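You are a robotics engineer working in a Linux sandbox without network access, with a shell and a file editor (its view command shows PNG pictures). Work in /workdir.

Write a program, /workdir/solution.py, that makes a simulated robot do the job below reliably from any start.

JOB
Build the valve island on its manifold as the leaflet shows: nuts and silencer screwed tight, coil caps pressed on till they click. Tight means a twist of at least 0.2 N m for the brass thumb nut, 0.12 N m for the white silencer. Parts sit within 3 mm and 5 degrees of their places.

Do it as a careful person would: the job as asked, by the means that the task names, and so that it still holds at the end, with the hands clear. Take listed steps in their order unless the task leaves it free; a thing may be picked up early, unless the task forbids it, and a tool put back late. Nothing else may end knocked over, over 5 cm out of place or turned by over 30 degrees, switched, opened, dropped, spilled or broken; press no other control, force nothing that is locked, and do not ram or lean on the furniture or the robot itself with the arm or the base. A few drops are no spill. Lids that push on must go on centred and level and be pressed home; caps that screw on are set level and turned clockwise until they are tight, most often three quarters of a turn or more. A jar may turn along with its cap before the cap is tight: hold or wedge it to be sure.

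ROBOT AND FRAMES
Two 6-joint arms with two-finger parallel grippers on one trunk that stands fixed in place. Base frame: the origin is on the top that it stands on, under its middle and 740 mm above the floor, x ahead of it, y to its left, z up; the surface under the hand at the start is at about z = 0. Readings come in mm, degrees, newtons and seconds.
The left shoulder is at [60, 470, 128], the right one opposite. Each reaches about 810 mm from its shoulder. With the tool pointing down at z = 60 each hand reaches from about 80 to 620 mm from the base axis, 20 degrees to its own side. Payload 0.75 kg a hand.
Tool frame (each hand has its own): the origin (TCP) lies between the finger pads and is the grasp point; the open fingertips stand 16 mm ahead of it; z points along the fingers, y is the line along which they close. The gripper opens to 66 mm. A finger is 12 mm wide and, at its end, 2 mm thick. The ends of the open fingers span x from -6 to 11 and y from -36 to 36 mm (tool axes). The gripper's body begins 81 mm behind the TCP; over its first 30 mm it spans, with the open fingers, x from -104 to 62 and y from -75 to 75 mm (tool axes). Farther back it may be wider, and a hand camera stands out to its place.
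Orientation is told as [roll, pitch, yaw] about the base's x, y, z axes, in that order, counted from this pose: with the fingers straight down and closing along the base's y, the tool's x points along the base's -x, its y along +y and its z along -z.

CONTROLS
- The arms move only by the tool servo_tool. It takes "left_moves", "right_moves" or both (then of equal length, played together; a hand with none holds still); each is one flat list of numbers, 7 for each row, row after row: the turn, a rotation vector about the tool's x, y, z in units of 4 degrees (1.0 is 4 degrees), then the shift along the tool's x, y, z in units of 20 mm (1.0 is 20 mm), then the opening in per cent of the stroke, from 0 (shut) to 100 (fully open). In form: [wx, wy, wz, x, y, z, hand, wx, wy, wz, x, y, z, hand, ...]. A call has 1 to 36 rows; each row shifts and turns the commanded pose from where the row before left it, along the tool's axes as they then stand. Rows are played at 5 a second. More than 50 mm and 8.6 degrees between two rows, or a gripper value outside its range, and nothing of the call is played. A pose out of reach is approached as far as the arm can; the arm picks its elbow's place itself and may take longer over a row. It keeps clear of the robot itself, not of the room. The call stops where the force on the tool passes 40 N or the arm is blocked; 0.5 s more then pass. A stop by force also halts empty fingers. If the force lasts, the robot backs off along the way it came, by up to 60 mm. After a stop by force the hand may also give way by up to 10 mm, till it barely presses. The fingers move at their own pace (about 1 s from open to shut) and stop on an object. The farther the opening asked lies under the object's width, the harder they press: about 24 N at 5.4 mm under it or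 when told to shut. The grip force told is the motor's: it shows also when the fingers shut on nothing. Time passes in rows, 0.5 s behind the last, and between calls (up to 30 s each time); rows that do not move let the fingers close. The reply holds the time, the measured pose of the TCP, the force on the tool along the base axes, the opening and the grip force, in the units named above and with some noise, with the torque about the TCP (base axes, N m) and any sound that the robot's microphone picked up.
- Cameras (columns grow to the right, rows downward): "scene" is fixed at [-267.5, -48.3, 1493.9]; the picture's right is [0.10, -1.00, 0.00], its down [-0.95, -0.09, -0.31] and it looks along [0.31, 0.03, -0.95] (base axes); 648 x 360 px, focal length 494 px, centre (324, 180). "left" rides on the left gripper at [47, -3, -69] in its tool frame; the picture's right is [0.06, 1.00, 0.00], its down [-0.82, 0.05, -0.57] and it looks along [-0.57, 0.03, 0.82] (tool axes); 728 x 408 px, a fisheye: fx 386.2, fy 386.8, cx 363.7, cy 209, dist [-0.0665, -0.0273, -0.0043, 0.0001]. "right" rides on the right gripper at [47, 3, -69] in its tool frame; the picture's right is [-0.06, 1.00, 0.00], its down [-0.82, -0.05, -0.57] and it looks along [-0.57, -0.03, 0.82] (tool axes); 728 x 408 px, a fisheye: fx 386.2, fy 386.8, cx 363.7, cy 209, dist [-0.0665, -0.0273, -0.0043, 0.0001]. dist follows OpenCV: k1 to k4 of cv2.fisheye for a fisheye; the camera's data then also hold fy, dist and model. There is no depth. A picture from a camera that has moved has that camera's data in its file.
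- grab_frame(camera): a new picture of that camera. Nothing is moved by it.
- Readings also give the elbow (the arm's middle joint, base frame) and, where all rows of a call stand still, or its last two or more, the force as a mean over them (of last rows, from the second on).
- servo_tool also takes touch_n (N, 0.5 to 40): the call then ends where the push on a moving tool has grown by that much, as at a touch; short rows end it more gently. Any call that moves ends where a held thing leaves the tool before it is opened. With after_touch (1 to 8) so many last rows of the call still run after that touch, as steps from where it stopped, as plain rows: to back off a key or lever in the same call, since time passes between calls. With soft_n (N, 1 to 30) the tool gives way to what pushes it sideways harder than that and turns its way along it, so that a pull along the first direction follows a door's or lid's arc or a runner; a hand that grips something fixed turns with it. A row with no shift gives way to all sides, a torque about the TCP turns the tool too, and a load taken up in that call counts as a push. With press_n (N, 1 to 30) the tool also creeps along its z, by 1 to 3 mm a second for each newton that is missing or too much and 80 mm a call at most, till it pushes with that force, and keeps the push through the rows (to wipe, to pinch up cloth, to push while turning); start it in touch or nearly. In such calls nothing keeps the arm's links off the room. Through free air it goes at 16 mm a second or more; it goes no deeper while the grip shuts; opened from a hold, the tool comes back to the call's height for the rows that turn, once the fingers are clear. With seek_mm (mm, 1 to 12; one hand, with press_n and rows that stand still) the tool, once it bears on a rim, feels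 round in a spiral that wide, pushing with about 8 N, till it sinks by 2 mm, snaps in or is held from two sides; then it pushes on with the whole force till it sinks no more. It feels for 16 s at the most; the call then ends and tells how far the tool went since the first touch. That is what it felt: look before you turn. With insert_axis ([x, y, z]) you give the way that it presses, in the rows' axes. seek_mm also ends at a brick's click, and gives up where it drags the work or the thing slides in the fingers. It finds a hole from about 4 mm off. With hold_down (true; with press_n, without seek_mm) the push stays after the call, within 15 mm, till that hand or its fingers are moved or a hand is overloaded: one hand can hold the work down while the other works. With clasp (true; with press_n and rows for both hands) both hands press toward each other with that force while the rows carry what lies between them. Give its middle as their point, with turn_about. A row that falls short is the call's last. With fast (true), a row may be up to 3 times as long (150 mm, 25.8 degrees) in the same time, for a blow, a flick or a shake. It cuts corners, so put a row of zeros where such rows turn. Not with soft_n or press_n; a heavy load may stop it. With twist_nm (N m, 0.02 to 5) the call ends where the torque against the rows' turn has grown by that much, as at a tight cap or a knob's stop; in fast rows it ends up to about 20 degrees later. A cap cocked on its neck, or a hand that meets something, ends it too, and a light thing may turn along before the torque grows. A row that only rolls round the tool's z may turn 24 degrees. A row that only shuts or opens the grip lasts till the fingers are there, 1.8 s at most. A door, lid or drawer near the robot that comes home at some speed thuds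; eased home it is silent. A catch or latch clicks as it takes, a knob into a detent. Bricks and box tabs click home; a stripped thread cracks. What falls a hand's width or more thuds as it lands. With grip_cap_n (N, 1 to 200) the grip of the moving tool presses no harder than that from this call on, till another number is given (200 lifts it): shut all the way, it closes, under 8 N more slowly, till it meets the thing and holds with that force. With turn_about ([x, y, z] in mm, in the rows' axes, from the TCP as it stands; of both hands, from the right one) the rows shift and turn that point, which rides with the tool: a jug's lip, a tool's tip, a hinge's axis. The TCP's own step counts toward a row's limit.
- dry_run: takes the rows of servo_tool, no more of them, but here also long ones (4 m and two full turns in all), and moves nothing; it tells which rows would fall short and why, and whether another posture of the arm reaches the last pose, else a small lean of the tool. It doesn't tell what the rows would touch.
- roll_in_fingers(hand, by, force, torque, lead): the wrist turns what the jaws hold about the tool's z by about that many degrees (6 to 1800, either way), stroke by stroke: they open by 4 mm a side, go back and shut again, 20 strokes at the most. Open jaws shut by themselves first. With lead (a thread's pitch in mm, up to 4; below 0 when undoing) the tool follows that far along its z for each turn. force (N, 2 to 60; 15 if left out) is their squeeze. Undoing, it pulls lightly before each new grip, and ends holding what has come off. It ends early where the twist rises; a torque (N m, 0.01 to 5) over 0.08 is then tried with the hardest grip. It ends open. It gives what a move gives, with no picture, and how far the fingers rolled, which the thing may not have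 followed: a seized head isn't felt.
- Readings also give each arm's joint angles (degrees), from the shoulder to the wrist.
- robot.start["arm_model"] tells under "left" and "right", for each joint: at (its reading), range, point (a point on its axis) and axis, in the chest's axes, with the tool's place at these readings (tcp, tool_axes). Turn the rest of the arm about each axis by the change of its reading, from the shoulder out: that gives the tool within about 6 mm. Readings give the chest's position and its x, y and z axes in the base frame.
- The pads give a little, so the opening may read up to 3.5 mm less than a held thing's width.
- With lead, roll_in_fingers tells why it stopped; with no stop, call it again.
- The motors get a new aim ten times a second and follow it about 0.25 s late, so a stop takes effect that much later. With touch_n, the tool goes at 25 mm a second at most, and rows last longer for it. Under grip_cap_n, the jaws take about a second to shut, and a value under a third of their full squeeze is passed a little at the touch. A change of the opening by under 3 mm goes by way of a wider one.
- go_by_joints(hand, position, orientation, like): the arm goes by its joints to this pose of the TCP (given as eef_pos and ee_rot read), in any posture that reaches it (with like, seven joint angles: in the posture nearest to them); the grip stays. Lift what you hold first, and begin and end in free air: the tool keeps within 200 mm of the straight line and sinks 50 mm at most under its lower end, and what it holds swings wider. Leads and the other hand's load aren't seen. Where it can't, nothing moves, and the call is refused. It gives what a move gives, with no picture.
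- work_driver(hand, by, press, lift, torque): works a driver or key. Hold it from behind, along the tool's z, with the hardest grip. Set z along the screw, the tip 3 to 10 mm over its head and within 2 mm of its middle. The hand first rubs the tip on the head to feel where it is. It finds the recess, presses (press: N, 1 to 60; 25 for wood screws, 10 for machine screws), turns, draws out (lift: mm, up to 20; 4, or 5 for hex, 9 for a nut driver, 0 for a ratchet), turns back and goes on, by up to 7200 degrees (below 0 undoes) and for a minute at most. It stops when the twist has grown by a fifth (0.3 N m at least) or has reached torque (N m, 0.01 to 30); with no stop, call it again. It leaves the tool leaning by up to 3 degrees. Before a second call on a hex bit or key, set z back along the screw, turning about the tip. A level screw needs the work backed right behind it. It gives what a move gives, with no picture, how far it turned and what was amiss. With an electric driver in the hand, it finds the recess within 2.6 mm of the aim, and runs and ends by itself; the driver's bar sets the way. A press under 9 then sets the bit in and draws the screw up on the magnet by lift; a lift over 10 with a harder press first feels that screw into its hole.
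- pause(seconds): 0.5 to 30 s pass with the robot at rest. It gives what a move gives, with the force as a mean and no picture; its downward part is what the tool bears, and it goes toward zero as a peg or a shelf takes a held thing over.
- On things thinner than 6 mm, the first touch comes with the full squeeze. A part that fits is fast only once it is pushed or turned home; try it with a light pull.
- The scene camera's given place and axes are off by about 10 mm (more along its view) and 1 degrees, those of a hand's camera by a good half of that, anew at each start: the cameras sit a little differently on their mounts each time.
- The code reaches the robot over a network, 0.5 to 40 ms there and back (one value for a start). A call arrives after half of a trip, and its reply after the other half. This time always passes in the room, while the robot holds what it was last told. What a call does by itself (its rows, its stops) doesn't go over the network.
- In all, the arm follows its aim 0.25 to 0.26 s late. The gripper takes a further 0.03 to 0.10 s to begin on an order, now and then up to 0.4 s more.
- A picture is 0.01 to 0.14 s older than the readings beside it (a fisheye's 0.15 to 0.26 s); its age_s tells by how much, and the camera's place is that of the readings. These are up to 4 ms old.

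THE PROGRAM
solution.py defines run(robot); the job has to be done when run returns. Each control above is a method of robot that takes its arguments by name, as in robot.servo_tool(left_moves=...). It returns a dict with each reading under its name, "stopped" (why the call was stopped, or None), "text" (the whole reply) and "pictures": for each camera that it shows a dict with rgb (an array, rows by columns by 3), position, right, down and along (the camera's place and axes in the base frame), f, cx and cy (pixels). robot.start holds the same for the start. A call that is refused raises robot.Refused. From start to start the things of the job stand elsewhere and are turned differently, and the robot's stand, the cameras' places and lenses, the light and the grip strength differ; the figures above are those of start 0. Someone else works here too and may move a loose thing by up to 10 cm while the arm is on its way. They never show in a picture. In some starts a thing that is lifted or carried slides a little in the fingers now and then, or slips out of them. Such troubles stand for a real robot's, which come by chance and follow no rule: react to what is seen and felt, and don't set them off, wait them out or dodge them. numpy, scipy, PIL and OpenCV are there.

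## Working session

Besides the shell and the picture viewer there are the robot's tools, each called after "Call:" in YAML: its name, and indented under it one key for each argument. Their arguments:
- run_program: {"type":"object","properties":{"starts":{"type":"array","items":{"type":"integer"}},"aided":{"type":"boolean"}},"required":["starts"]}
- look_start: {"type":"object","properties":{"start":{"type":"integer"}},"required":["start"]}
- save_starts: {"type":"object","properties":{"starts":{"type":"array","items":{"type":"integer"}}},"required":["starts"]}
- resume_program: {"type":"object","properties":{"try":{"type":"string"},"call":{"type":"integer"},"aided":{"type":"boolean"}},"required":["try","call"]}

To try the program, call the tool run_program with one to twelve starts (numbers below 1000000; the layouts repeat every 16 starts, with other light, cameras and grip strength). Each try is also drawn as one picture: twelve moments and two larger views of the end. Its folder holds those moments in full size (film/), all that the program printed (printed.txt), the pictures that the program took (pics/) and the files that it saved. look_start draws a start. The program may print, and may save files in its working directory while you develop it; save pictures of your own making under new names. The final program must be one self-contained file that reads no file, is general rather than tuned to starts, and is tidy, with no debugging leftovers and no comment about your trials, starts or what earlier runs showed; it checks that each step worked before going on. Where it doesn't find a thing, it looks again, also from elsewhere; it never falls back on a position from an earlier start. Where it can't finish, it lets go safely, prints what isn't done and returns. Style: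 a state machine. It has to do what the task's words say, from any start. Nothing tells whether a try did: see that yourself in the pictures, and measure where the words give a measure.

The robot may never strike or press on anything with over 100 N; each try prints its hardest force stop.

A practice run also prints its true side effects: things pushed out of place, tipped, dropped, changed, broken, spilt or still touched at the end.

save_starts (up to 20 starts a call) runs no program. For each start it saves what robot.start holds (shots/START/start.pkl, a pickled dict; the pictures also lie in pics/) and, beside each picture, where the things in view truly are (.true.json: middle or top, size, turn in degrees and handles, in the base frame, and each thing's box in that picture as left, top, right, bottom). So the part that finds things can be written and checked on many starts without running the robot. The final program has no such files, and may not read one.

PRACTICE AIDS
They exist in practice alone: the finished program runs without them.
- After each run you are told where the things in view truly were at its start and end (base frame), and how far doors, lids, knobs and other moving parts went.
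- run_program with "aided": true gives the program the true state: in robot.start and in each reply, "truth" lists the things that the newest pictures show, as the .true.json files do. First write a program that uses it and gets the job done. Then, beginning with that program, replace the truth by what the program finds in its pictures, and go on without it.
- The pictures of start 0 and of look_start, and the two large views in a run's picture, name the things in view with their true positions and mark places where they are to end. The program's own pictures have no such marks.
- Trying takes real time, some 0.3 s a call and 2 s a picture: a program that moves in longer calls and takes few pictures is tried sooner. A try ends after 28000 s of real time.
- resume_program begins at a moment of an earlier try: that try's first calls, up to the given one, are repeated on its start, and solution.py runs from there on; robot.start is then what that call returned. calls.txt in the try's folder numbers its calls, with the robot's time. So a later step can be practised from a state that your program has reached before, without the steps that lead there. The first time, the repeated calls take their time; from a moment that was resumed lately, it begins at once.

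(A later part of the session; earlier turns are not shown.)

```bash
cd /workdir; cat src/d_arm.py
```

```text
from c_vision import *


# ----------------------------------------------------------------------------------------------------- arms

class Trouble(Exception):
    """A step that did not work."""


class Seated(Trouble):
    """The twist has risen while a part was turned."""


class FellShort(Trouble):
    """The robot has kept the arm from a pose."""


class Arm:
    """One arm, moved by world poses. Its joints come to rest short of their aims, which is allowed for here."""

    STROKE = 66.0
    FRICTION = np.array([0.1, 0.8, 0.35, 0.12, 0.15, 0.15]) * DEG
    SAG = np.array([0, 1.05, 0.55, 0, -0.1, 0]) * DEG

    def __init__(self, robot, side):
        self.robot, self.side, self.sounds = robot, side, ""
        mount = inverse(tool_reading(robot.start, side)) @ camera_reading(robot.start["pictures"][side])
        self.calibration = Calibration(side, mount)
        self.read(robot.start)
        self.opening, self.sag = self.STROKE, self.SAG
        self.aim, self.goal, self.ways, self.aim_known = self.q, self.q, np.zeros(6), False

    def read(self, reply):
        self.reply, self.width = reply, reply[self.side + "_width"]
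        self.q = joints_for(self.side, tool_reading(reply, self.side))
        self.sounds += str(reply.get("heard") or "")
        return reply

    @property
    def pose(self):
        return self.calibration.tool(self.q)

    @property
    def meant(self):
        """Where the tool was last sent."""
        return self.calibration.tool(self.goal)

    @property
    def twist(self):
        """The torque that the tool feels against a clockwise turn."""
        return -tool_reading(self.reply, self.side)[:3, 2] @ self.reply[self.side + "_ft_torque"]

    @property
    def push(self):
        """The force with which the tool presses down."""
        return self.reply[self.side + "_force"][2]

    @property
    def bears(self):
        """Whether the tool presses down harder than the joints' friction explains."""
        return self.push > 10

    @property
    def shoulder(self):
        return apply(self.calibration.base, SHOULDERS[self.side])

    def reaches(self, pose):
        q = self.calibration.joints(pose)
        return bool(((q > JOINT_RANGE[0]) & (q < JOINT_RANGE[1])).all())

    def radius(self, places):
        return np.linalg.norm((places - self.shoulder)[..., :2], axis=-1)

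    def wrist(self, pose):
        """The way from the shoulder to the wrist with the tool at this pose."""
        return apply(pose, (0, 0, -HAND)) - self.shoulder

    def headroom(self, pose):
        """How far the tool can be lifted from this pose before the arm is stretched."""
        wrist = self.wrist(pose)
        return np.sqrt(max(601 ** 2 - wrist[:2] @ wrist[:2], 0)) - wrist[2]

    def admits(self, pose, margin):
        """Asks the robot whether the tool may come down on this pose, moved by the margin toward its nearest post."""
        ways = [(post - pose[:3, 3]) * (1, 1, 0) for post in (self.shoulder, self.calibration.base[:3, 3])]
        way = min(ways, key=np.linalg.norm)
        pose = shift(*margin * way / np.linalg.norm(way)) @ pose
        aims = [self.calibration.joints(shift(z=height) @ pose) - self.sag for height in (120, 80, 50, 25, 0)]
        moves = [self.step(*pair) for pair in itertools.pairwise([*np.linspace(self.aim, aims[0], 9), *aims[1:]])]
        text = self.robot.dry_run(**self.rows(moves, self.opening))["text"]
        last_row_falls_short = f" {len(moves)} (" in text
        return not last_row_falls_short or "other arm" in text  # The other arm is parked before this one moves.

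    def look(self):
        self.data = self.robot.grab_frame(camera=self.side)["pictures"][self.side]
        return self.calibration.picture(self.data, self.width)

    def step(self, before, after):
        return to_vector(inverse(forward(self.side, before)) @ forward(self.side, after))

    def rows(self, moves, opening):
        rows = [[*np.round(move / spread(4, 20), 8), 100 * opening / self.STROKE] for move in moves]
        return {self.side + "_moves": np.ravel(rows).tolist()}

    def servo(self, moves, **options):
        return self.read(self.robot.servo_tool(**self.rows(moves, self.opening), **options))

    def play(self, aims, **options):
        """Sends these joint aims as rows of the tool."""
        moves = []
        for aim in aims:
            sizes = np.linalg.norm(self.step(self.aim, aim).reshape(2, 3), axis=1) / (8 * DEG, 45)
            rolls_only = np.array_equal(aim[:5], self.aim[:5])
            count = 1 + int(abs(aim[5] - self.aim[5]) / (23 * DEG) if rolls_only else sizes.max())
            moves += [self.step(*pair) for pair in itertools.pairwise(np.linspace(self.aim, aim, count + 1))]
            self.aim = aim
        for first in range(0, len(moves), 36):
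            reply = self.servo(moves[first:first + 36], **options)
            if reply["stopped"]:
                self.name_aim()
                raise Seated() if "torque grew" in reply["stopped"] else Trouble(reply["stopped"])
            if "out of reach" in reply["text"]:
                self.name_aim()
                raise FellShort(f"the {self.side} arm fell short")

    def state_aim(self):
        """Sends the aim as a whole pose, since many rows add up to an error; tells whether the robot took it."""
        pose = forward(self.side, self.aim) @ DOWN
        try:
            self.read(self.robot.go_by_joints(
                hand=self.side, position=pose[:3, 3].tolist(), like=self.reply[self.side + "_joint angles"],
                orientation=Rotation.from_matrix(pose[:3, :3]).as_euler("xyz", degrees=True).tolist()))
        except self.robot.Refused:
            return False
        return True

    def name_aim(self):
        """Sets the aim anew to where the tool rests; a stop or a search leaves it unknown."""
        self.aim, self.goal, self.ways = self.q - self.sag, self.q, np.zeros(6)
        self.aim_known = self.state_aim()
        if not self.aim_known:
            self.aim = self.q

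    def follow(self, poses, learn=0.0):
        """Goes through these poses, a row each. A move that ends in free air can learn how the joints sag."""
        self.follow_joints([self.calibration.joints(pose) for pose in poses], learn)

    def follow_joints(self, path, learn):
        start, aims = self.goal, [self.aim]
        for q in path:
            moving = np.abs(q - self.goal) > 0.04 * DEG
            self.ways = np.where(moving, np.sign(q - self.goal), self.ways)
            self.goal = np.where(moving, q, self.goal)
            aims.append(np.where(moving, q - self.sag + self.ways * self.FRICTION, aims[-1]))
        self.play(aims[1:] + aims[-1:])
        if learn and np.abs(self.q - self.goal).max() > 4 * DEG:
            self.name_aim()
            raise Trouble(f"the {self.side} arm is not where it was sent")
        lesson = learn * (self.aim_known and not self.bears) * (self.q - self.goal) * (self.goal != start)
        self.sag = np.clip(self.sag + lesson, self.SAG - 1.5 * DEG, self.SAG + 1.5 * DEG)

    def glide(self, goal, step=5.0):
        """Goes straight to a pose nearby, by step a row."""
        self.follow(straight_way(self.meant, goal, step))

    def lift(self, height, step=6.0):
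        self.glide(shift(z=np.clip(self.headroom(self.meant), 0, height)) @ self.meant, step)

    def land(self, goal, tolerance, tries=4):
        """Comes down on the goal till it is that near sideways; every joint arrives the same way each time."""
        swing, drop = np.array([0.45, 0, 0, -1.0, 0, 1.0]) * DEG, np.clip(self.headroom(goal), 6, 13)
        for _ in range(tries):
            path = [self.calibration.joints(shift(z=share * drop) @ goal) - aside * swing
                    for share, aside in ((1, 1), (1, 1), (0.77, 0.6), (0.54, 0.25), (0.35, 0), (0.15, 0), (0, 0))]
            rows = 1 + int(np.linalg.norm(self.meant[:3, 3] - goal[:3, 3] - drop * UP) / 12)
            self.follow_joints([*np.linspace(self.goal, path[0], rows + 1)[1:-1], *path], learn=0.6)
            if apart(self.pose, goal) < tolerance or self.bears:
                return

    def sink(self, goal):
        """Goes down to the goal, and on by what is still missing, unless the tool comes to bear on something."""
        aim = goal
        for _ in range(4):
            if self.push > 7 or self.pose[2, 3] - goal[2, 3] < 1.0:
                return
            self.glide(aim, 4)
            aim = shift(z=-min(self.pose[2, 3] - goal[2, 3], 4)) @ aim

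    def relaxed(self):
        """Returns the aim that takes the load off what the tool touches, and makes it the goal."""
        self.goal, self.ways = self.q, np.zeros(6)
        return self.q - self.sag

    def grip(self, opening, rows=3, aim=None, **options):
        self.opening = float(np.clip(opening, 0, self.STROKE))
        self.play([self.aim if aim is None else aim] * rows, **options)

    def roll_to(self, angle, step=22 * DEG, **options):
        """Turns the last joint alone, by step a row, and rests there."""
        angles = np.linspace(self.aim[5], angle, 2 + int(abs(angle - self.aim[5]) / step))
        self.goal = np.r_[self.goal[:5], angle]
        self.play([np.r_[self.aim[:5], each] for each in (*angles[1:], angle, angle)], **options)

    def seek(self):
        """Presses down lightly and feels round for a hole; tells whether the tool sank."""
        down, height = -tool_reading(self.reply, self.side)[2, :3], self.pose[2, 3]
        self.servo(np.zeros((4, 6)), press_n=12, seek_mm=4, insert_axis=down.tolist())
        self.name_aim()
        return self.pose[2, 3] < height - 2
```

```bash
cd /workdir; cat src/e_plan.py
```

```text
from d_arm import *


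# ------------------------------------------------------------------------------------------------- planning

SUPPLE_REACH = 586.0  # With the wrist farther from the shoulder, the arm is too stiff and sticky to fit a part.


@dataclass(eq=False)
class Part:
    kind: Kind
    pose: np.ndarray
    mounted: bool = False
    fast: bool = False  # Whether it has clicked home or is tight.
    confirmed: bool = False  # Whether it has just been seen from several sides.
    dropped: bool = False  # Whether it may have fallen over.
    tried: list = field(default_factory=list)  # The tool's poses with which it was not taken.


def best_views(pictures, kind, pose, things):
    """Up to three of the pictures, which show a part at this pose largest."""
    shown = [len(picture.edge_rows(kind.shape, pose, things, 3)) / np.linalg.norm(picture.eye - pose[:3, 3])
             for picture in pictures]
    return [pictures[i] for i in np.argsort(shown)[::-1][:3] if shown[i] > 0.4 * max(shown)]


def find_parts(pictures, kind, count, things, least, shunned=(), near=None):
    """Up to so many parts of this kind with at least that support, besides the known things and the shunned poses."""
    tried, found = list(shunned), []
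    seeds = spot_bar(pictures, things) if kind is BAR else [
        seed for height in {0, kind.raised} for seed in spot(pictures, kind, height, things, near)]
    for _, seed in sorted(seeds, key=lambda seed: -seed[0]):
        if len(found) >= count + 8 or sum(each.support > 0.65 for each in found) >= count:
            break
        if (any(apart(seed, pose) < max(12, 0.15 * kind.length) for pose in tried)
                or kind is not BAR and clearance(apply(seed, [3 * UP]), things) < 6):
            continue
        tried.append(seed)
        views = best_views(pictures, kind, seed, things)
        if views:
            found.append(identify(views, kind, seed, things))
    parts = []
    for each in sorted(found, key=lambda each: -each.support):
        if each.support > least and all(apart(each.pose, part.pose) > 0.8 * kind.width for part in parts):
            parts.append(Part(kind, each.pose))
    return parts[:count]


def can_lie(kind, pose, things):
    """Whether a part at this pose is neither in the place of a known one nor deep in anything."""
    same = [thing for thing in things if thing[0] is kind.shape]
    return clearance(apply(pose, [kind.middle * UP]), same) > 0 and clearance(apply(pose, kind.points), things) > -5.5


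def find_fallen(pictures, kind, things, last=None):
    """A list with the part that may have been dropped, however it lies; it is looked for near its last pose, if any."""
    seeds, found = [] if last is None else [last], []
    for _, seed in sorted(spot_fallen(pictures, kind, things, last), key=lambda seed: -seed[0]):
        if all(np.linalg.norm((seed - other)[:3, 3]) > 15 for other in seeds):
            seeds.append(seed)
    trials = [(seed, False) for seed in seeds[:14]] + [(seed, True) for seed in seeds[:5] if kind is not BAR]
    for seed, slanted in trials:
        others = around(seed, things, 60 + kind.length / 2)
        views = best_views(pictures, kind, seed, others)
        if views and not any(each.evidence > (100 if each.support > 0.72 else 300) for each in found):
            fits = [] if slanted else [identify(views, kind, seed, others)]
            fits += [] if kind is BAR else [examine_fallen(views, kind, seed, others, slanted)]
            found += [each for each in fits if can_lie(kind, each.pose, others)]
    found = [each for each in found if each.support > 0.56 and each.evidence > 35]
    return [Part(kind, max(found, key=lambda each: each.evidence).pose, dropped=True)] if found else []


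class BareTable:
    """The places of the table that some picture has shown bare."""

    def __init__(self):
        xs, ys = (np.arange(low, high, 3) for low, high in TABLE.T)
        self.points = grid(xs, ys, [0]).reshape(len(xs), len(ys), 3)
        self.bare = np.zeros((len(xs), len(ys)), bool)

    def add(self, picture):
        colours, seen = picture.colours(self.points)
        rough = cv2.morphologyEx(colours.mean(2), cv2.MORPH_GRADIENT, np.ones((3, 3)))
        near = np.linalg.norm(self.points - picture.eye, axis=2) < 520
        even = seen & near & (rough < 0.07) & (np.ptp(colours, axis=2) < 0.07) & (np.abs(colours.mean(2) - 0.95) < 0.3)
        self.bare |= cv2.erode(even.astype(np.uint8), np.ones((5, 5))) > 0

    def at(self, points):
        cells = np.clip(np.round((points[:, :2] - TABLE[0]) / 3).astype(int), 0, np.array(self.bare.shape) - 1)
        return self.bare[tuple(cells.T)]


def around(pose, things, radius=170.0):
    """The things that a hand at this pose might touch."""
    return [(shape, own) for shape, own in things if apart(pose, own) < radius + np.linalg.norm(shape.bounds)]


def alike(kind, pose):
    """The poses in which the part would stand just as in this one."""
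    count = kind.ends or 12
    return [pose @ turn(2, 2 * np.pi * k / count) for k in range(count)]


def lean_and_yaw(tool):
    """Splits the tool's turn into a yaw of the upright tool and the rotation vector that then leans it."""
    lean = turn_onto(-UP, tool[:3, 2])
    return lean, heading(from_vector([*-lean, 0, 0, 0]) @ tool @ DOWN)


def crossing(arm, goal, via, step):
    """The tool's poses on a level way to over the goal, straight but for a bend over via, with the wrist in range."""
    (lean, yaw), (last_lean, last_yaw) = lean_and_yaw(arm.meant), lean_and_yaw(goal)
    change = arm.calibration.joints(goal) - arm.goal
    swing = last_yaw - yaw + 2 * np.pi * np.round((change[0] - change[5] - last_yaw + yaw) / (2 * np.pi))
    corners = np.array([arm.meant[:2, 3], *([] if via is None else [via]), goal[:2, 3]])
    along = np.r_[0, np.cumsum(np.linalg.norm(np.diff(corners, axis=0), axis=1) + 1e-6)]
    count = 2 + int(max(along[-1] / step, abs(swing) / (7 * DEG), np.linalg.norm(last_lean - lean) / (4 * DEG)))
    height, poses = min(arm.meant[2, 3], goal[2, 3]), []
    for share in np.linspace(0, 1, count):
        x, y = (np.interp(share * along[-1], along, values) for values in corners.T)
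        leaned = from_vector([*lean + share * (last_lean - lean), x, y, height])
        poses.append(leaned @ turn(2, yaw + share * swing) @ DOWN)
    return poses


def clear_lift(arm, pose, points, things, floor, margin):
    """How far the pose must be lifted for these points of the tool to clear the things, and the room then left."""
    points, things, most = apply(pose, points), around(pose, things), min(arm.headroom(pose), 330 - pose[2, 3])
    lift = max(0, floor - points[:, 2].min())
    while True:
        lift = min(lift, most)
        room = min(clearance(points + lift * UP, things, margin), points[:, 2].min() + lift - 5)
        if room >= margin or lift == most:
            return lift, room
        lift += max(6, margin - room)


def route(arm, goal, points, things, floor, step, margin=15.0):
    """The poses of a way to the goal that keeps these points of the tool over the floor and clear of the things."""
    best, least = None, np.inf
    for via in (None, *itertools.product((-220, -120, 0), (-340, -200, 0, 200, 340))):
        poses, lifts = crossing(arm, goal, via, step), []
        cost = step * len(poses) + 60 * (via is not None)
        for pose in poses:
            if cost < least:
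                lift, room = clear_lift(arm, pose, points, things, floor, margin)
                cost += step * lift / 100 + 8 * (margin - room) if room > 2 else np.inf
                lifts.append(lift)
        if cost < least:
            for end, pose in ((0, arm.meant), (-1, goal)):
                lifts[end] = max(lifts[end], pose[2, 3] - poses[end][2, 3])
            slopes = 16 * np.abs(np.subtract.outer(range(len(poses)), range(len(poses))))
            lifts = np.minimum((lifts - slopes).max(1), [arm.headroom(pose) for pose in poses])
            poses = [shift(z=lift) @ pose for lift, pose in zip(lifts, poses)]
            if all(map(arm.reaches, poses[1:-1])):
                best, least = poses, cost
    if best is None:
        raise Trouble(f"the {arm.side} arm has no free way")
    return best


def standing(pose):
    """The pose without a tilt that is too small to matter."""
    return level(pose) if upright(pose) else pose


def clears_table(tool, width):
    """Whether the fingertips at most touch the table, and the rest of the hand stays well over it."""
    points = apply(tool, hand_points(width))
    return points[:, 2].min() > -3 and points[np.linalg.norm(points - tool[:3, 3], axis=1) > 60, 2].min() > 10


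@dataclass(eq=False)
class Grasp:
    """A way to take a part; grip and reach are the tool's poses in the part's frame."""
    arm: Arm
    part: Part
    grip: np.ndarray  # Once the fingers have straightened the part.
    reach: np.ndarray  # As they come down.
    span: int  # The part's size between them.
    depth: float  # How far they go down beside it.
    score: float
    fitting: bool = False  # Whether the part can be fitted when held so.

    @property
    def width(self):
        square = min(1.0, self.grip[:3, 1] @ self.reach[:3, 1])
        return round(self.span / square + 16 * np.sqrt(1 - square ** 2))

    @property
    def drags(self):
        """Whether the part is taken too far from its middle to be lifted."""
        return self.part.kind is BAR and abs(self.grip[0, 3]) > 25

    @property
    def tool(self):
        """The tool's pose for taking the part, lifted where an open finger would do more than touch the table."""
        tool, table = standing(self.part.pose) @ self.reach, np.clip(self.part.pose[2, 3], -1.5, 0) - 1
        return shift(z=max(0, table - apply(tool, hand_points(self.width + 10))[:, 2].min())) @ tool

    def room(self, things):
        """The room round the open hand as it takes the part, and the opening that leaves the most."""
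        tool, openings = shift(z=3) @ self.tool, [min(self.width + gap, Arm.STROKE) for gap in (16, 10, 6)]
        return max((min((each - self.width) / 2, clearance(apply(tool, hand_points(each)), things)), each)
                   for each in openings)

    def landing(self):
        """How to lay the part down: upright (0) if the hand can, else half-way there (1), else as it lies (2)."""
        kind = self.part.kind
        for rank, posture in enumerate(kind.postures[:2]):
            for pose in alike(kind, posture) + ([] if kind.falls else alike(kind, kind.lying(DOWN))):
                if abs((pose @ self.grip)[2, 1]) < 0.1 and clears_table(pose @ self.grip, self.span + 8):
                    return rank, pose
        return 2, kind.lying(self.tool @ inverse(self.grip))


def upright_grasps(arm, part, pitches, awkward):
    """Square grasps by the middle; the awkward ones are skewed or off the middle, for parts that are hard to get at."""
    kind, places, skews, hold = part.kind, part.kind.places, (0,), part.kind.hold
    yaws = range(0, 360, 30 if not kind.ends else 90 if awkward and kind is COIL else 180)
    if awkward and kind is BAR:
        places = (-115, -100, -70, -40, 40, 70, 100, 115)
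    elif awkward:
        places = [0, *(sign * place for sign in (-1, 1) for place in (0.28 * kind.length, kind.length / 2 - 7))]
        hold = max(hold, kind.top - 10, 1)
        skews = (0, -20, 20, -38, 38) if kind.ends else (0,)
    for yaw, pitch, place, skew in itertools.product(yaws, sorted({*pitches, *kind.leans}), places, skews):
        along = shift(x=place) @ turn(2, yaw * DEG) if kind.length > 50 else turn(2, yaw * DEG) @ shift(x=place)
        span, height = (PLUG_SPAN, PIN_TOP) if kind is COIL and yaw % 180 else (kind.width, hold)
        grip = shift(z=height + 4 * abs(np.sin(pitch * DEG))) @ along @ turn(1, pitch * DEG) @ DOWN @ shift(*-TIPS)
        cost = abs(pitch) / (8 if pitch in kind.leans else 4) + min(abs(place), 20) / 8 + abs(skew) / 8
        yield Grasp(arm, part, grip, about(apply(grip, TIPS), turn(2, skew * DEG)) @ grip, span, kind.top - height,
                    -cost, pitch in kind.leans and not awkward)


def fallen_grasps(arm, part):
    """Grasps on the handles of a part that lies anyhow, with the fingers closing level."""
    kind = part.kind
    for (x, z, axis, span), pose in itertools.product(kind.handles, alike(kind, part.pose)):
        middle, across = apply(pose, (x, 0, z)), pose[:3, axis]
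        if abs(across[2]) > (0.65 if kind.ends or axis == 2 else 0.27):
            continue
        for sign, pitch in itertools.product((1, -1), steps(60, 7.5)):
            yaw = np.arctan2(-sign * across[0], sign * across[1])
            tool = tool_pose(middle, yaw, pitch * DEG) @ shift(*4 * UP - TIPS)
            straight = about(middle, from_vector([*turn_onto(sign * across, tool[:3, 1]), 0, 0, 0])) @ part.pose
            grip = inverse(straight) @ tool
            if kind.shape.distance(apply(grip, hand_points(span + 4))).min() > 0.5:
                cost = abs(pitch) / 20 + np.hypot(x, z - kind.top / 2) / 20 + 4 * abs(across[2])
                fitting = kind is SILENCER and grip[2, 2] < -0.55
                yield Grasp(arm, part, grip, inverse(part.pose) @ tool, span, 20, -cost, fitting)


def grasps(arms, part, things, pitches=(0, -15, 15, -30, 30, -45, 45, -60, 60), awkward=False):
    """The ways to take the part where it is, best first."""
    found, things = [], around(part.pose, things, 170 + part.kind.length / 2)
    stands = tilt(part.pose) < 25 * DEG if awkward else upright(part.pose)
    for arm in arms if stands or not awkward else ():
        for grasp in upright_grasps(arm, part, pitches, awkward) if stands else fallen_grasps(arm, part):
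            tool = grasp.tool
            in_reach = arm.headroom(tool) > 50 and arm.reaches(tool) and arm.reaches(shift(z=50) @ tool)
            if in_reach and clears_table(tool, grasp.span):
                room = grasp.room(things)[0]
                strain = (max(0, abs(arm.calibration.joints(tool)[5]) / DEG - 135) / 10
                          + max(0, np.linalg.norm(arm.wrist(tool)) - 565) / 6)
                failed = sum(max(0, tool[:3, 0] @ other[:3, 0]) ** 4 for other in part.tried)
                grasp.score += min(room, 6) - strain - 3 * failed
                found += [grasp] if room > 1 else []
    return sorted(found, key=lambda grasp: -grasp.score)


def room_to_put(arm, span, tool, things, above):
    """How much room the opened hand has at this pose; below zero if it cannot come down there from above."""
    if not (arm.reaches(tool) and arm.reaches(shift(z=above) @ tool)):
        return -1.0
    return clearance(apply(shift(z=4) @ tool, hand_points(span + 8)), things, 8)


def turning_pose(arm, kind, seat):
    """The upright pose on a round part's axis with the last joint at zero."""
    pose = tool_pose(seat[:3, 3] + (kind.hold + 16) * UP)
    return pose @ turn(2, -arm.calibration.joints(pose)[5])


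def best_seat(arm, kind, grip, seat, things):
    """Of the ways round that the part may sit, the one that suits this grip best: (room, pose)."""
    if kind.twist and not arm.reaches(shift(z=40) @ turning_pose(arm, kind, seat)):
        return -1.0, seat
    things = around(seat, things)
    options = [(room_to_put(arm, kind.width, pose @ grip, things, kind.entry + 17), pose) for pose in alike(kind, seat)
               if np.linalg.norm(arm.wrist(shift(z=kind.entry) @ pose @ grip)) < SUPPLE_REACH]
    return max(options, key=lambda option: option[0] + np.cos(heading(option[1] @ grip @ DOWN)), default=(-1.0, seat))


def fits_directly(grasp, seat, things):
    return grasp.fitting and best_seat(grasp.arm, grasp.part.kind, grasp.grip, seat, things)[0] > 1


def detour(grasp, seat, things):
    """How far from its seat this grasp leaves the part: 0 if it fits it, 1 if it moves it, more if it turns it over."""
    if fits_directly(grasp, seat, things):
        return 0
    return 1 if upright(grasp.part.pose) else 2 + grasp.landing()[0]


def drag_spots(grasp, things):
    """The poses to which the bar can be drawn along itself or swung about its far end, nearest first."""
    start, sign = standing(grasp.part.pose), np.sign(grasp.grip[0, 3])
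    least = min(clearance(apply(start, BAR.points), things), 3) - 1
    moves = itertools.product(range(0, 140, 20), steps(24, 3))
    for pull, swing in sorted(moves, key=lambda move: move[0] + 5 * abs(move[1])):
        pose = start @ shift(x=sign * pull) @ about((-sign * BAR.length / 2, 0, 0), turn(2, swing * DEG))
        if all(clearance(apply(each, BAR.points), things) > least
               and room_to_put(grasp.arm, BAR.width, each @ grasp.grip, things, 50) > 1
               for each in straight_way(start, pose, 10)):
            yield pose


def rest_spots(grasp, rest, things):
    """The poses in which the bar can be laid on its rest."""
    for pose in alike(BAR, shift(z=REST_HEIGHT) @ rest @ grasp.landing()[1]):
        if (room_to_put(grasp.arm, BAR.width, pose @ grasp.grip, things, 60) > 3
                and clearance(apply(shift(z=3) @ pose, BAR.points), things) > 2):
            yield pose


def table_spots(grasp, taker, seat, things, bare):
    """The poses on the bare table where the part can be laid within the reach of the taker, handiest first."""
    arm, kind, posture = grasp.arm, grasp.part.kind, grasp.landing()[1]
    places = grid(np.arange(-330, 120, 8), steps(500, 8), [0])
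    places = places[bare.at(places) & (arm.radius(places) > 260) & (taker.radius(places) > 260)]
    far = np.maximum(arm.radius(places), taker.radius(places))
    ways = np.linalg.norm(places - seat[:3, 3], axis=1) + np.linalg.norm(places - grasp.part.pose[:3, 3], axis=1)
    cramped = np.maximum(150 - np.linalg.norm(places - arm.calibration.base[:3, 3], axis=1), 0)
    places = places[far < 600][np.argsort((np.maximum(far, 500) + 0.1 * ways + cramped)[far < 600])]
    outline = grid(steps(kind.length / 2 + 3, 3), steps(kind.width / 2 + 9, 3), [0])
    margin = 40 if grasp.part.dropped else 15
    for place, yaw in itertools.product(places, np.arange(0, 360, 30) * DEG):
        pose = shift(*place) @ turn(2, yaw)
        if (bare.at(apply(pose, outline)).all() and clearance(apply(pose @ posture, kind.points), things, 50) > margin
                and room_to_put(arm, grasp.span, pose @ posture @ grasp.grip, things, 60) > 5):
            yield pose @ posture
```

```bash
cd /workdir; sed -n 1,300p src/f_job.py
```

```text
from e_plan import *


# -------------------------------------------------------------------------------------------------- the job

# Poses of the right tool in the base frame (x, y, z, yaw and pitch in degrees); the left one's are mirrored.
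PARK = (270, -410, 270, 0, 10)
FINGER_VIEW = (250, -250, 220, 0, 25)
FIRST_VIEWS = [(300, -120, 240, 15, 10), (250, -70, 250, 0, 10), (240, -110, 290, 30, 10),
               (220, -140, 330, 10, 10), (330, -130, 230, 40, 0), (300, -220, 280, 80, 15)]
SURVEY_VIEWS = [(220, -140, 340, -90, 30), (300, -420, 300, -90, 30), (340, -380, 300, -30, 15),
                (300, -300, 300, 60, 15), (300, -300, 300, 120, 15), (240, -110, 290, 30, 10)]
AMPLE = 14.0


class Job:
    """The state machine: each state is a method that returns the next one."""

    PATIENCE = 60  # How many states one step of the leaflet may take.

    def __init__(self, robot):
        self.robot = robot
        self.arms = [Arm(robot, side) for side in SHOULDERS]
        self.steps, self.parts, self.fixed, self.bare = leaflet_steps(), [], {}, BareTable()
        self.shunned, self.lost = {kind: [] for kind in KINDS}, set()
        self.arm, self.part, self.grasp, self.grip, self.spot, self.seat = None, None, None, None, None, None
        self.effort, self.rounds, self.calibrated = 0, 0, False

    def run(self, state):
        while state and self.effort < self.PATIENCE:
            self.effort += 1
            try:
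                state = state()
            except Exception as trouble:  # Whatever it was, the hand must be freed safely.
                print(f"Trouble: {trouble}")
                state = self.recover
        self.finish()

    # -- moving and looking

    def things(self, *but):
        return [*self.fixed.items(), *((part.kind.shape, part.pose) for part in self.parts if part not in but)]

    def holds(self):
        return (self.grip is not None and self.arm.opening == 0
                and max(self.grasp.span - 4, 1) < self.arm.width < self.grasp.width + 4)

    def view_pose(self, arm, view):
        x, y, z, yaw, pitch = view
        sign = -1 if arm.side == "left" else 1
        return arm.calibration.base @ tool_pose((x, sign * y, z), sign * yaw * DEG, pitch * DEG)

    def use(self, arm):
        """Makes this the working arm, with the other one out of its way."""
        if self.arm not in (None, arm):
            self.travel(self.view_pose(self.arm, PARK))
        self.arm = arm

    def travel(self, goal, opening=Arm.STROKE, floor=80):
        """Goes to the goal: low and slowly with a part, else over the floor and with the fingers set on the way."""
        arm = self.arm
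        if not arm.aim_known:
            arm.name_aim()
        if self.grip is None:
            poses = route(arm, goal, hand_points(opening)[::2], self.things(), floor, step=30)
            arm.opening = min(arm.opening, opening)
            arm.follow(straight_way(arm.meant, poses[0], 15))
            arm.opening, rise = opening, []
        else:
            points = np.r_[hand_points(self.grasp.span)[::2], apply(inverse(self.grip), self.part.kind.points)]
            poses = route(arm, goal, points, self.things(self.part), floor=24, step=18)
            rise = straight_way(arm.meant, poses[0], 12)
        arm.follow(rise + poses[1:] + straight_way(poses[-1], goal, 15), learn=0.5)

    def hand_room(self, pose):
        """The room round the open hand at this pose, up to what is ample; below zero if the pose is out of reach."""
        return clearance(apply(pose, hand_points(Arm.STROKE)), self.things(), AMPLE) if self.arm.reaches(pose) else -1

    def gaze(self, point, yaw, pitch, distance, low=0.2):
        """The tool's pose that has this point so far under the picture's middle; 0.2 is between the open fingers."""
        pose = tool_pose((0, 0, 0), yaw, pitch)
        return shift(*point - apply(pose @ self.arm.calibration.mount, (0, low * distance, distance))) @ pose

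    def look_at(self, point, distance, yaws, pitches=(0, -15, 15, -30), low=0.2):
        """A list with a picture of the point, taken along the first of these yaws that the arm can manage."""
        for yaw, pitch, farther in itertools.product(yaws, pitches, (0, 50, -30)):
            pose = self.gaze(point, yaw, pitch * DEG, distance + farther, low)
            if self.hand_room(pose) == AMPLE and self.arm.headroom(pose) > 10:
                with suppress(Trouble):
                    self.travel(pose)
                    return [self.arm.look()]
        return []

    def look_across(self, pose):
        """Pictures of the whole bar from both its sides."""
        return [picture for side in (-90, 90) for picture in self.look_at(
            pose[:3, 3], 200, heading(pose) + (side + np.array([0, 25, -25, 50, -50])) * DEG, low=-0.25)]

    # -- getting to know the arms and the table

    def calibrate(self):
        for arm in self.arms:
            self.use(arm)
            self.travel(self.view_pose(arm, PARK))
        for arm in self.arms:
            self.use(arm)
            self.fixed = {ROBOT: arm.calibration.base}
            self.find_fingers()
            self.find_world()
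            self.travel(self.view_pose(arm, PARK))
            self.arm = None
        self.fixed[ROBOT], self.calibrated = self.arms[0].calibration.base, True
        return self.survey

    def find_fingers(self):
        arm = self.arm
        for view in (FINGER_VIEW, *SURVEY_VIEWS):
            self.travel(self.view_pose(arm, view))
            shots = []
            for opening in (23, Arm.STROKE):
                arm.grip(opening)
                arm.look()
                shots.append((arm.data, arm.width))
            if arm.calibration.see_fingers(shots):
                return
        raise Trouble(f"the {arm.side} camera does not show the fingers")

    def find_world(self):
        arm, calibration = self.arm, self.arm.calibration
        for view in FIRST_VIEWS:
            self.travel(self.view_pose(arm, view))
            picture = arm.look()
            found = find_manifold(picture)
            if found.support > 0.68:
                break
        else:
            raise Trouble("the manifold was not found")
        calibration.see_manifold(arm.data, picture, found)
        self.fixed = {ROBOT: calibration.base, MANIFOLD: np.eye(4), LEAFLET: shift(x=120) @ LEAFLET_LEAN}
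        sign = 1 if arm.side == "left" else -1
        for yaw, pitch, distance in ((70, 0, 225), (0, 5, 195), (-60, 10, 215), (20, -15, 200), (120, 15, 215)):
            for y in range(40, 140, 10):
                pose = self.gaze(np.array([0, sign * y, DECK]), -sign * yaw * DEG, pitch * DEG, distance)
                if arm.reaches(shift(z=15) @ pose) and self.hand_room(pose) == AMPLE:
                    self.travel(pose)
                    self.see_manifold(arm.look())
                    break
        if len(calibration.sightings) < 4:
            raise Trouble(f"the {arm.side} arm could not be calibrated")

    def see_manifold(self, picture):
        views, offsets = [(picture, MANIFOLD)], steps(20, 2)
        start = scan(views, [turn(2, yaw * DEG) for yaw in steps(4, 2)], grid(offsets, offsets, [0]), 2, every=3)[0][1]
        found = fit(views, start, spread(3, 15), reaches=(12, 10, 8, 6, 4, 3, 2, 2))
        if found.support > 0.65:
            self.arm.calibration.see_manifold(self.arm.data, picture, found)

    def look_around(self):
        """Pictures of the whole table, each time from other places."""
        pictures, aside = [], np.array([25, -20, -15, 20, 0]) * (0, 1, -1)[self.rounds % 3]
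        self.rounds += 1
        for arm in sorted(self.arms, key=lambda arm: arm is not self.arm):
            self.use(arm)
            shots = []
            for view in SURVEY_VIEWS:
                if arm.reaches(self.view_pose(arm, view + aside)):
                    self.travel(self.view_pose(arm, view + aside))
                    shots.append(arm.look())
            table = grid(np.arange(-400, 130, 20), steps(560, 20), [0])
            arm.calibration.grey = np.median(np.concatenate(
                [colours[seen] * shot.grey for shot in shots for colours, seen in [shot.colours(table)]]), axis=0)
            for shot in shots:
                shot.grey = arm.calibration.grey
                self.bare.add(shot)
            pictures += shots
        return pictures

    def missing(self, kind):
        return kind.count - sum(part.kind is kind for part in self.parts)

    def survey(self):
        """Looks over the table for the parts that are not known, and once more for those that did not show."""
        pictures = []
        for least in (0.55, 0.42):
            pictures += self.look_around()
            self.fixed[LEAFLET] = find_leaflet(pictures)
            for kind in filter(self.missing, KINDS):
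                if kind in self.lost:
                    self.parts += find_fallen(pictures, kind, self.things())
                self.parts += find_parts(pictures, kind, self.missing(kind), self.things(), least, self.shunned[kind])
            if not any(map(self.missing, KINDS)):
                break
        self.fixed[BAR_REST] = find_bar_rest(pictures)
        for kind in filter(self.missing, KINDS):
            self.shunned[kind].clear()
        return self.choose

    # -- one part after another

    def choose(self):
        """Picks the part for the next step and a way to take it; it goes by way of the table if it must."""
        if not self.steps:
            return None
        kind, seat = self.steps[0]
        candidates = [part for part in self.parts if part.kind is kind and not part.mounted]
        if not candidates:
            self.lost.add(kind)
            self.effort += 10
            return self.survey
        for grasp in self.options(candidates, seat):
            direct = grasp.part.kind is kind and fits_directly(grasp, seat, self.things(grasp.part))
            spot = None if direct else self.relay_spot(grasp)
            if direct or spot is not None:
                self.part, self.grasp, self.spot, self.seat = grasp.part, grasp, spot, None
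                return self.approach
        self.part = candidates[self.effort % len(candidates)]
        self.effort += 6
        raise Trouble(f"no {kind.name} can be taken")

    def options(self, candidates, seat):
        """The grasps to try: on a dropped part first, plain ones before awkward ones, last on a part in the way."""
        def worth(grasp):
            longer = 20 * detour(grasp, seat, self.things(grasp.part)) + apart(grasp.part.pose, seat) / 200
            return grasp.score - longer + 3 * (grasp.part is self.part)

        for dropped, (awkward, margin) in itertools.product((True, False), ((False, 7), (True, 7), (True, 3))):
            found = [grasp for part in candidates if part.dropped == dropped
                     for grasp in grasps(self.arms, part, self.things(part), awkward=awkward)]
            found.sort(key=worth, reverse=True)
            yield from itertools.islice((grasp for grasp in found if grasp.arm.admits(grasp.tool, margin)), 6)
        for part, other in itertools.product(candidates, self.parts):
            if not other.mounted and other.kind is not part.kind and apart(part.pose, other.pose) < 200:
                without_other = grasps(self.arms, part, self.things(part, other))
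                if len(without_other) > len(grasps(self.arms, part, self.things(part))):
                    yield from grasps(self.arms, other, self.things(other))[:4]

    def relay_spot(self, grasp):
        """A pose in which the arm can lay the part down, and from which there is a shorter way to its seat."""
        kind, things = grasp.part.kind, self.things(grasp.part)
        seat = next(seat for each, seat in self.steps if each is kind)
        now = max(1, detour(grasp, seat, things))
        taker = min(self.arms, key=lambda arm: arm.radius(seat[:3, 3])) if now == 1 else grasp.arm
        spots = drag_spots(grasp, things) if grasp.drags else table_spots(grasp, taker, seat, things, self.bare)
        if kind is BAR and not grasp.drags:
            spots = itertools.chain(rest_spots(grasp, self.fixed[BAR_REST], things), spots)
        for pose in itertools.islice(spots, 60 if now == 1 else 12):
            onward = grasps(self.arms if kind is BAR else [taker], Part(kind, pose), things, ())
            if any(each.score > 2.5 - now and detour(each, seat, things) < now for each in onward):
                return pose
        return None

    def approach(self):
        """Looks at the part and its neighbours from just above."""
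        part, grasp, kind = self.part, self.grasp, self.part.kind
        self.use(grasp.arm)
        tool, pictures = grasp.tool, self.look_across(part.pose) if kind is BAR else []
        part.tried.append(tool)
        views = (shift(z=15) @ tool @ shift(x=back, z=-lift) for lift in range(30, 150, 10) for back in (20, 10, 0))
        goal = max(views, key=self.hand_room)
        if self.hand_room(goal) > 3:
            self.travel(goal)
            pictures.append(self.arm.look())
        else:
            yaws = lean_and_yaw(tool)[1] + np.array([0, 50, -50, 100, -100]) * DEG
            pictures += self.look_at(part.pose[:3, 3], 170, yaws)
        if not pictures:
            raise Trouble(f"there is no view of the {kind.name}")
        found = identify(pictures, kind, part.pose, self.things(part))
        if found.support > 0.5:
            part.pose = found.pose
        elif not part.confirmed:
            return self.search
        part.confirmed = False
        for other in self.parts:
            if other is not part and not other.mounted and other.kind is not BAR and apart(other.pose, part.pose) < 70:
                found = examine(pictures, other.kind, other.pose, self.things(other))
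                other.pose = found.pose if found.support > 0.65 and found.points > 60 else other.pose
        self.bare.add(pictures[-1])
        new = grasp.tool
        if (apart(new, tool) < 15 and new[:3, 0] @ tool[:3, 0] > np.cos(15 * DEG) and self.arm.reaches(new)
                and grasp.room(self.things(part))[0] > 0.8):
            return self.pick
        part.tried.pop()
        return self.choose

    def pick(self):
        arm, part, kind = self.arm, self.part, self.part.kind
        tool = self.grasp.tool
        over = shift(z=self.grasp.depth + 5) @ tool
        arm.state_aim()
        self.travel(shift(z=13) @ over, self.grasp.room(self.things(part))[1], floor=0)
        arm.land(over, 1.2, tries=3)
        with suppress(FellShort):
            arm.sink(tool)
        if arm.pose[2, 3] - tool[2, 3] > 7:
            part.dropped = True
            raise Trouble(f"the fingers cannot get down beside the {kind.name}")
        arm.grip(0, rows=4, aim=arm.relaxed(), grip_cap_n=200)
        # The fingers centre and straighten the part; only its place along and up them is left as it was.
        off = to_vector(inverse(arm.pose) @ part.pose @ self.grasp.grip) * (0, 1, 0, 1, 0, 1)
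```

```bash
cd /workdir; sed -n 300,600p src/f_job.py
```

```text
        off = to_vector(inverse(arm.pose) @ part.pose @ self.grasp.grip) * (0, 1, 0, 1, 0, 1)
        self.grip = self.grasp.grip @ inverse(from_vector(off))
        if not self.holds():
            raise Trouble(f"the fingers missed the {kind.name}")
        part.tried.clear()
        if self.grasp.drags:
            return self.drag
        arm.lift(25)
        return self.mount if self.spot is None else self.put_down

    def see_held(self, picture):
        """Finds how the part sits in the fingers, where it may have slid or tipped."""
        if not self.holds():
            raise Trouble(f"the {self.part.kind.name} has left the fingers")
        kind, tool = self.part.kind, picture.pose @ inverse(self.arm.calibration.mount)
        views, pose, pads = [(picture, kind.shape)], tool @ inverse(self.grip), tool @ shift(4, 0, 12)
        tipped = [pads @ turn(1, angle * DEG) @ inverse(pads) @ pose for angle in steps(10, 2 if kind is BAR else 5)]
        starts = scan(views, tipped, grid(steps(7, 0.7), [0], steps(7, 0.7)) @ tool[:3, :3].T, 2.5, every=3)
        fits = [fit(views, start, spread(0.6, 1.5)) for start in (pose, starts[0][1], starts[1][1])]
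        found = max(fits, key=lambda each: each.support + 0.06 * (each is fits[0]))
        self.grip = inverse(found.pose) @ tool
        return found

    def see_island(self, picture, others):
        island = Group([(MANIFOLD, np.eye(4))] + [(part.kind.shape, part.pose) for part in self.parts if part.mounted])
        near = fit([(picture, island)], np.eye(4), spread(0.1, (0.6, 0.6, 0.3)), others, reaches=(5, 4, 3, 2, 2))
        far = fit([(picture, island)], np.eye(4), spread(0.3, 3), others, reaches=(14, 12, 10, 8, 6, 4, 3, 2, 2))
        return far if far.support > near.support + 0.06 else near

    def let_go(self):
        arm = self.arm
        self.part.pose, self.grip = standing(arm.pose @ inverse(self.grip)), None
        arm.play([arm.relaxed()])
        arm.grip(arm.width + 9)

    def back_off(self):
        self.arm.lift(self.grasp.depth + 12)

    def drag(self):
        """Lifts the bar's end a little and draws it to where the middle is free."""
        for pose, height in ((standing(self.part.pose), 6), (self.spot, 6), (self.spot, 0)):
            self.arm.glide(shift(z=height) @ pose @ self.grip, 4)
        self.let_go()
        self.back_off()
        return self.search

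    def put_down(self):
        arm = self.arm
        self.travel(shift(z=25) @ self.spot @ self.grip)
        self.see_held(arm.look())
        arm.glide(shift(z=-1.5) @ self.spot @ self.grip, 4)
        self.let_go()
        self.part.pose[2, 3] = self.spot[2, 3]
        self.back_off()
        return self.search if self.part.dropped else self.choose

    def aim_at_seat(self):
        """Looks at the held part and the island; returns the tool's pose that puts the part on its seat."""
        picture = self.arm.look()
        held = self.see_held(picture)
        return self.see_island(picture, [(self.part.kind.shape, held.pose)]).pose @ self.seat @ self.grip

    def lower(self, goal):
        """Lowers the held part to the goal in stages, till it bears on something."""
        arm = self.arm
        for height in [*np.arange(arm.meant[2, 3] - goal[2, 3] - 7, 0, -8), -2]:
            arm.glide(shift(z=height) @ goal, 3.6)
            if arm.pose[2, 3] - goal[2, 3] - height > 3.5:
                return

    def mount(self):
        """Lowers the held part onto its seat, and feels for the way in where it meets a rim."""
        arm, part, kind = self.arm, self.part, self.part.kind
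        self.seat = best_seat(arm, kind, self.grip, self.steps[0][1], self.things(part))[1]
        self.travel(shift(z=kind.entry + 15) @ self.seat @ self.grip)
        arm.sounds = ""

        def stuck():
            return arm.pose[2, 3] - goal[2, 3] > kind.short + 2.5

        for _ in range(3):
            goal = self.aim_at_seat()
            arm.land(shift(z=kind.entry + 2.5) @ goal, 0.7)
            self.lower(goal)
            if stuck():
                goal = self.aim_at_seat()
            if stuck() and apart(arm.pose, goal) < 3 and arm.seek() and stuck():
                self.lower(shift(*(arm.pose - goal)[:2, 3]) @ goal)
            if not stuck():
                break
            arm.lift(goal[2, 3] + kind.entry + 12 - arm.meant[2, 3])
        else:
            raise Trouble(f"the {kind.name} does not go on")
        part.fast = kind is CAP and self.push_home(12)
        self.let_go()
        if kind.twist:
            return self.screw
        self.back_off()
        return self.check

    def push_home(self, force):
        """Pushes down step by step, up to that force; tells whether the cap has clicked."""
        arm = self.arm
        for _ in range(6):
            if "snap" not in arm.sounds and arm.push < force:
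                arm.glide(shift(z=-4) @ arm.meant, 2)
        return "snap" in arm.sounds

    def take_for_turning(self, angle):
        """Takes the round part on its seat anew, upright and with the last joint at this angle."""
        arm, kind = self.arm, self.part.kind
        pose = turning_pose(arm, kind, shift(z=2) @ self.seat) @ turn(2, angle) @ shift(x=-1.5)
        arm.grip(kind.width + 12)
        if np.linalg.norm((arm.meant - pose)[:3, 3]) > 4 or tilt(arm.meant @ DOWN) > 2 * DEG:
            arm.glide(shift(z=4) @ pose @ turn(2, arm.goal[5] - angle), 3)
        arm.roll_to(angle)
        if apart(arm.pose, pose) > 1.5 or abs(arm.pose[2, 3] - pose[2, 3]) > 2.2:
            arm.land(pose, 1.3, tries=2)
        arm.grip(0, grip_cap_n=kind.squeeze)
        if abs(arm.width - kind.width) > 4:
            raise Trouble(f"the fingers missed the {kind.name}")

    def screw(self):
        """Turns the part down stroke by stroke, till the twist rises."""
        self.effort += 2
        try:
            for _ in range(14):
                self.take_for_turning(-145 * DEG)
                self.arm.roll_to(125 * DEG, step=12 * DEG, twist_nm=0.1)
                if self.arm.twist > 0.14:
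                    break
        except Seated:
            pass
        return self.tighten

    def tighten(self):
        """Turns on by small steps, till the wrist feels well over the twist that makes the part tight."""
        arm, kind, twist = self.arm, self.part.kind, 0.0
        ample = 1.25 * kind.twist + 0.07
        for _ in range(3):
            self.take_for_turning(np.clip(arm.goal[5], -145 * DEG, 90 * DEG))
            start, last = arm.pose, arm.goal[5] + 50 * DEG
            while twist < ample and arm.goal[5] < last and apart(arm.pose, start) < 4.5:
                arm.roll_to(arm.goal[5] + 3.5 * DEG)
                twist = max(twist, arm.twist)
            if not 0.14 < twist < ample:
                break
        arm.grip(kind.width + 12)
        if twist < kind.twist + 0.05:
            return self.screw
        self.part.fast = True
        self.back_off()
        return self.check

    def press(self):
        """Pushes on a cap's top with the shut fingers."""
        arm = self.arm
        top = shift(*self.seat[:3, 3] + CAP.top * UP - arm.meant[:3, 3]) @ arm.meant @ shift(*-TIPS)
        arm.glide(shift(z=14) @ top)
        arm.grip(0, grip_cap_n=200)
        arm.land(shift(z=8) @ top, 1.0)
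        arm.glide(shift(z=-3) @ top, 2)
        self.part.fast = self.push_home(18) or arm.push > 15
        arm.lift(22)
        arm.grip(CAP.width + 8)
        return self.check

    def see_seated(self, pictures):
        """The part's pose on the island if the pictures together show it over its seat, else None."""
        kind, seat, others = self.part.kind, self.seat, self.things(self.part)
        views = [(picture, kind.shape) for picture in pictures]
        start = scan(views, [seat], grid(steps(3, 0.75), steps(3, 0.75), steps(8, 0.75)), 2, others)[0][1]
        fits = [fit(views, pose, spread(1, 1), others) for pose in (seat, start)]
        found = max(fits, key=lambda each: each.support + 0.05 * (each is fits[0]))
        off = to_vector(inverse(seat) @ found.pose)
        low_enough = abs(off[5]) < 2.4 or (kind.twist or kind is CAP) and not self.part.fast
        centred = np.hypot(*off[3:5]) < 2.4 and np.linalg.norm(off[:3]) < 4 * DEG
        return found.pose if found.support > 0.47 and centred and low_enough else None

    def check(self):
        """Looks whether the part sits on its seat; in doubt, or after a drop, also from other sides."""
        part, kind, seat = self.part, self.part.kind, self.seat
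        pictures, yaw, top = [], heading(self.arm.meant @ DOWN), apply(seat, kind.top * UP)
        for swings in ((), (30, -30, 0), (-70, 70, -45, 45)):
            for picture in self.look_at(top, 170, yaw + np.array(swings) * DEG) if swings else [self.arm.look()]:
                picture.pose = inverse(self.see_island(picture, [(kind.shape, seat)]).pose) @ picture.pose
                pictures.append(picture)
            pose = self.see_seated(pictures)
            if pose is not None and (swings or not part.dropped):
                break
        if pose is None and not part.fast:
            print(f"The {kind.name} does not sit on its seat.")
            part.dropped = True
            return self.search
        if not part.fast and (kind.twist or kind is CAP):
            part.pose = pose
            self.travel(shift(z=30) @ turning_pose(self.arm, kind, seat), kind.width + 12, floor=0)
            return self.screw if kind.twist else self.press
        part.pose = seat if pose is None else shift(*pose[:2, 3], seat[2, 3]) @ turn(2, heading(pose))
        part.mounted = True
        self.steps.pop(0)
        self.part, self.seat, self.effort = None, None, 0
        return self.choose

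    # -- when something has gone wrong

    def search(self):
        """Looks from four sides round the place where the part was last, and again from nearer if it has fallen far."""
        part, kind, self.seat = self.part, self.part.kind, None
        place, scale = apply(part.pose, kind.middle * UP), 0.75 if part.confirmed else 1
        self.use(min(self.arms, key=lambda arm: arm.radius(place)))
        line = np.arctan2(*(place - self.arm.shoulder)[1::-1])
        pictures = self.look_across(part.pose) if kind is BAR else []
        for swing, pitch, distance in ((-85, 0, 220), (85, 0, 220), (40, 25, 290), (-30, 25, 290)):
            yaws, pitches = line + swing * DEG * np.array([1, 0.6, 0.3]), pitch + np.array([0, -15, 15, -30])
            pictures += self.look_at(place, scale * distance, yaws, pitches, low=-0.1)
        self.parts.remove(part)
        if part.dropped:
            again = find_fallen(pictures, kind, self.things(), part.pose)
        elif (found := identify(pictures, kind, part.pose, self.things())).support > 0.55:
            again = [Part(kind, found.pose)]
        else:
            again = find_parts(pictures, kind, 1, self.things(), 0.55, near=part.pose)
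        if not again or len(part.tried) > 4:
            self.shunned[kind].append(part.pose)
            self.lost |= {kind} if part.dropped else set()
            self.part, self.effort = None, self.effort + 5
            return self.survey
        part.pose, part.confirmed = again[0].pose, True
        self.parts.append(part)
        fell_far = part.dropped and np.linalg.norm(apply(part.pose, kind.middle * UP) - place) > 30
        return self.search if fell_far else self.choose

    def recover(self):
        """Frees the hand after a trouble, and takes up the work from what can be seen."""
        arm, part = self.arm, self.part
        if self.grip is not None or self.seat is not None:
            part.dropped = True
        if self.holds():
            arm.lift(part.kind.entry + 15 if self.seat is not None else 10)
            spot = self.relay_spot(self.grasp)
            self.spot, self.seat = part.pose if spot is None else spot, None
            return self.put_down
        if self.grip is not None:
            last, self.grip = arm.pose @ inverse(self.grip), None
            over_seat = self.seat is not None and apart(last, self.seat) < 5
            part.pose = level(last) if over_seat else shift(z=-last[2, 3]) @ level(last)
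        arm.grip(max(arm.width + 8, arm.opening))
        with suppress(FellShort):
            arm.lift(np.clip(200 - arm.pose[2, 3], 0, 40))
        if not self.calibrated:
            self.effort += 15
            return self.calibrate
        if part is None:
            return self.survey
        return self.check if self.seat is not None and apart(part.pose, self.seat) < 5 else self.search

    def finish(self):
        """Lets go of what is still held, parks the arms and tells what is left."""
        try:
            if self.holds():
                self.recover()()
            self.travel(self.view_pose(self.arm, PARK))
        except (Trouble, self.robot.Refused) as trouble:
            print(f"Trouble: {trouble}")
        left = ", ".join(kind.name for kind, _ in self.steps)
        print(f"Not done: {left}" if left else "The valve island is built.")


def run(robot):
    job = Job(robot)
    job.run(job.calibrate)
```

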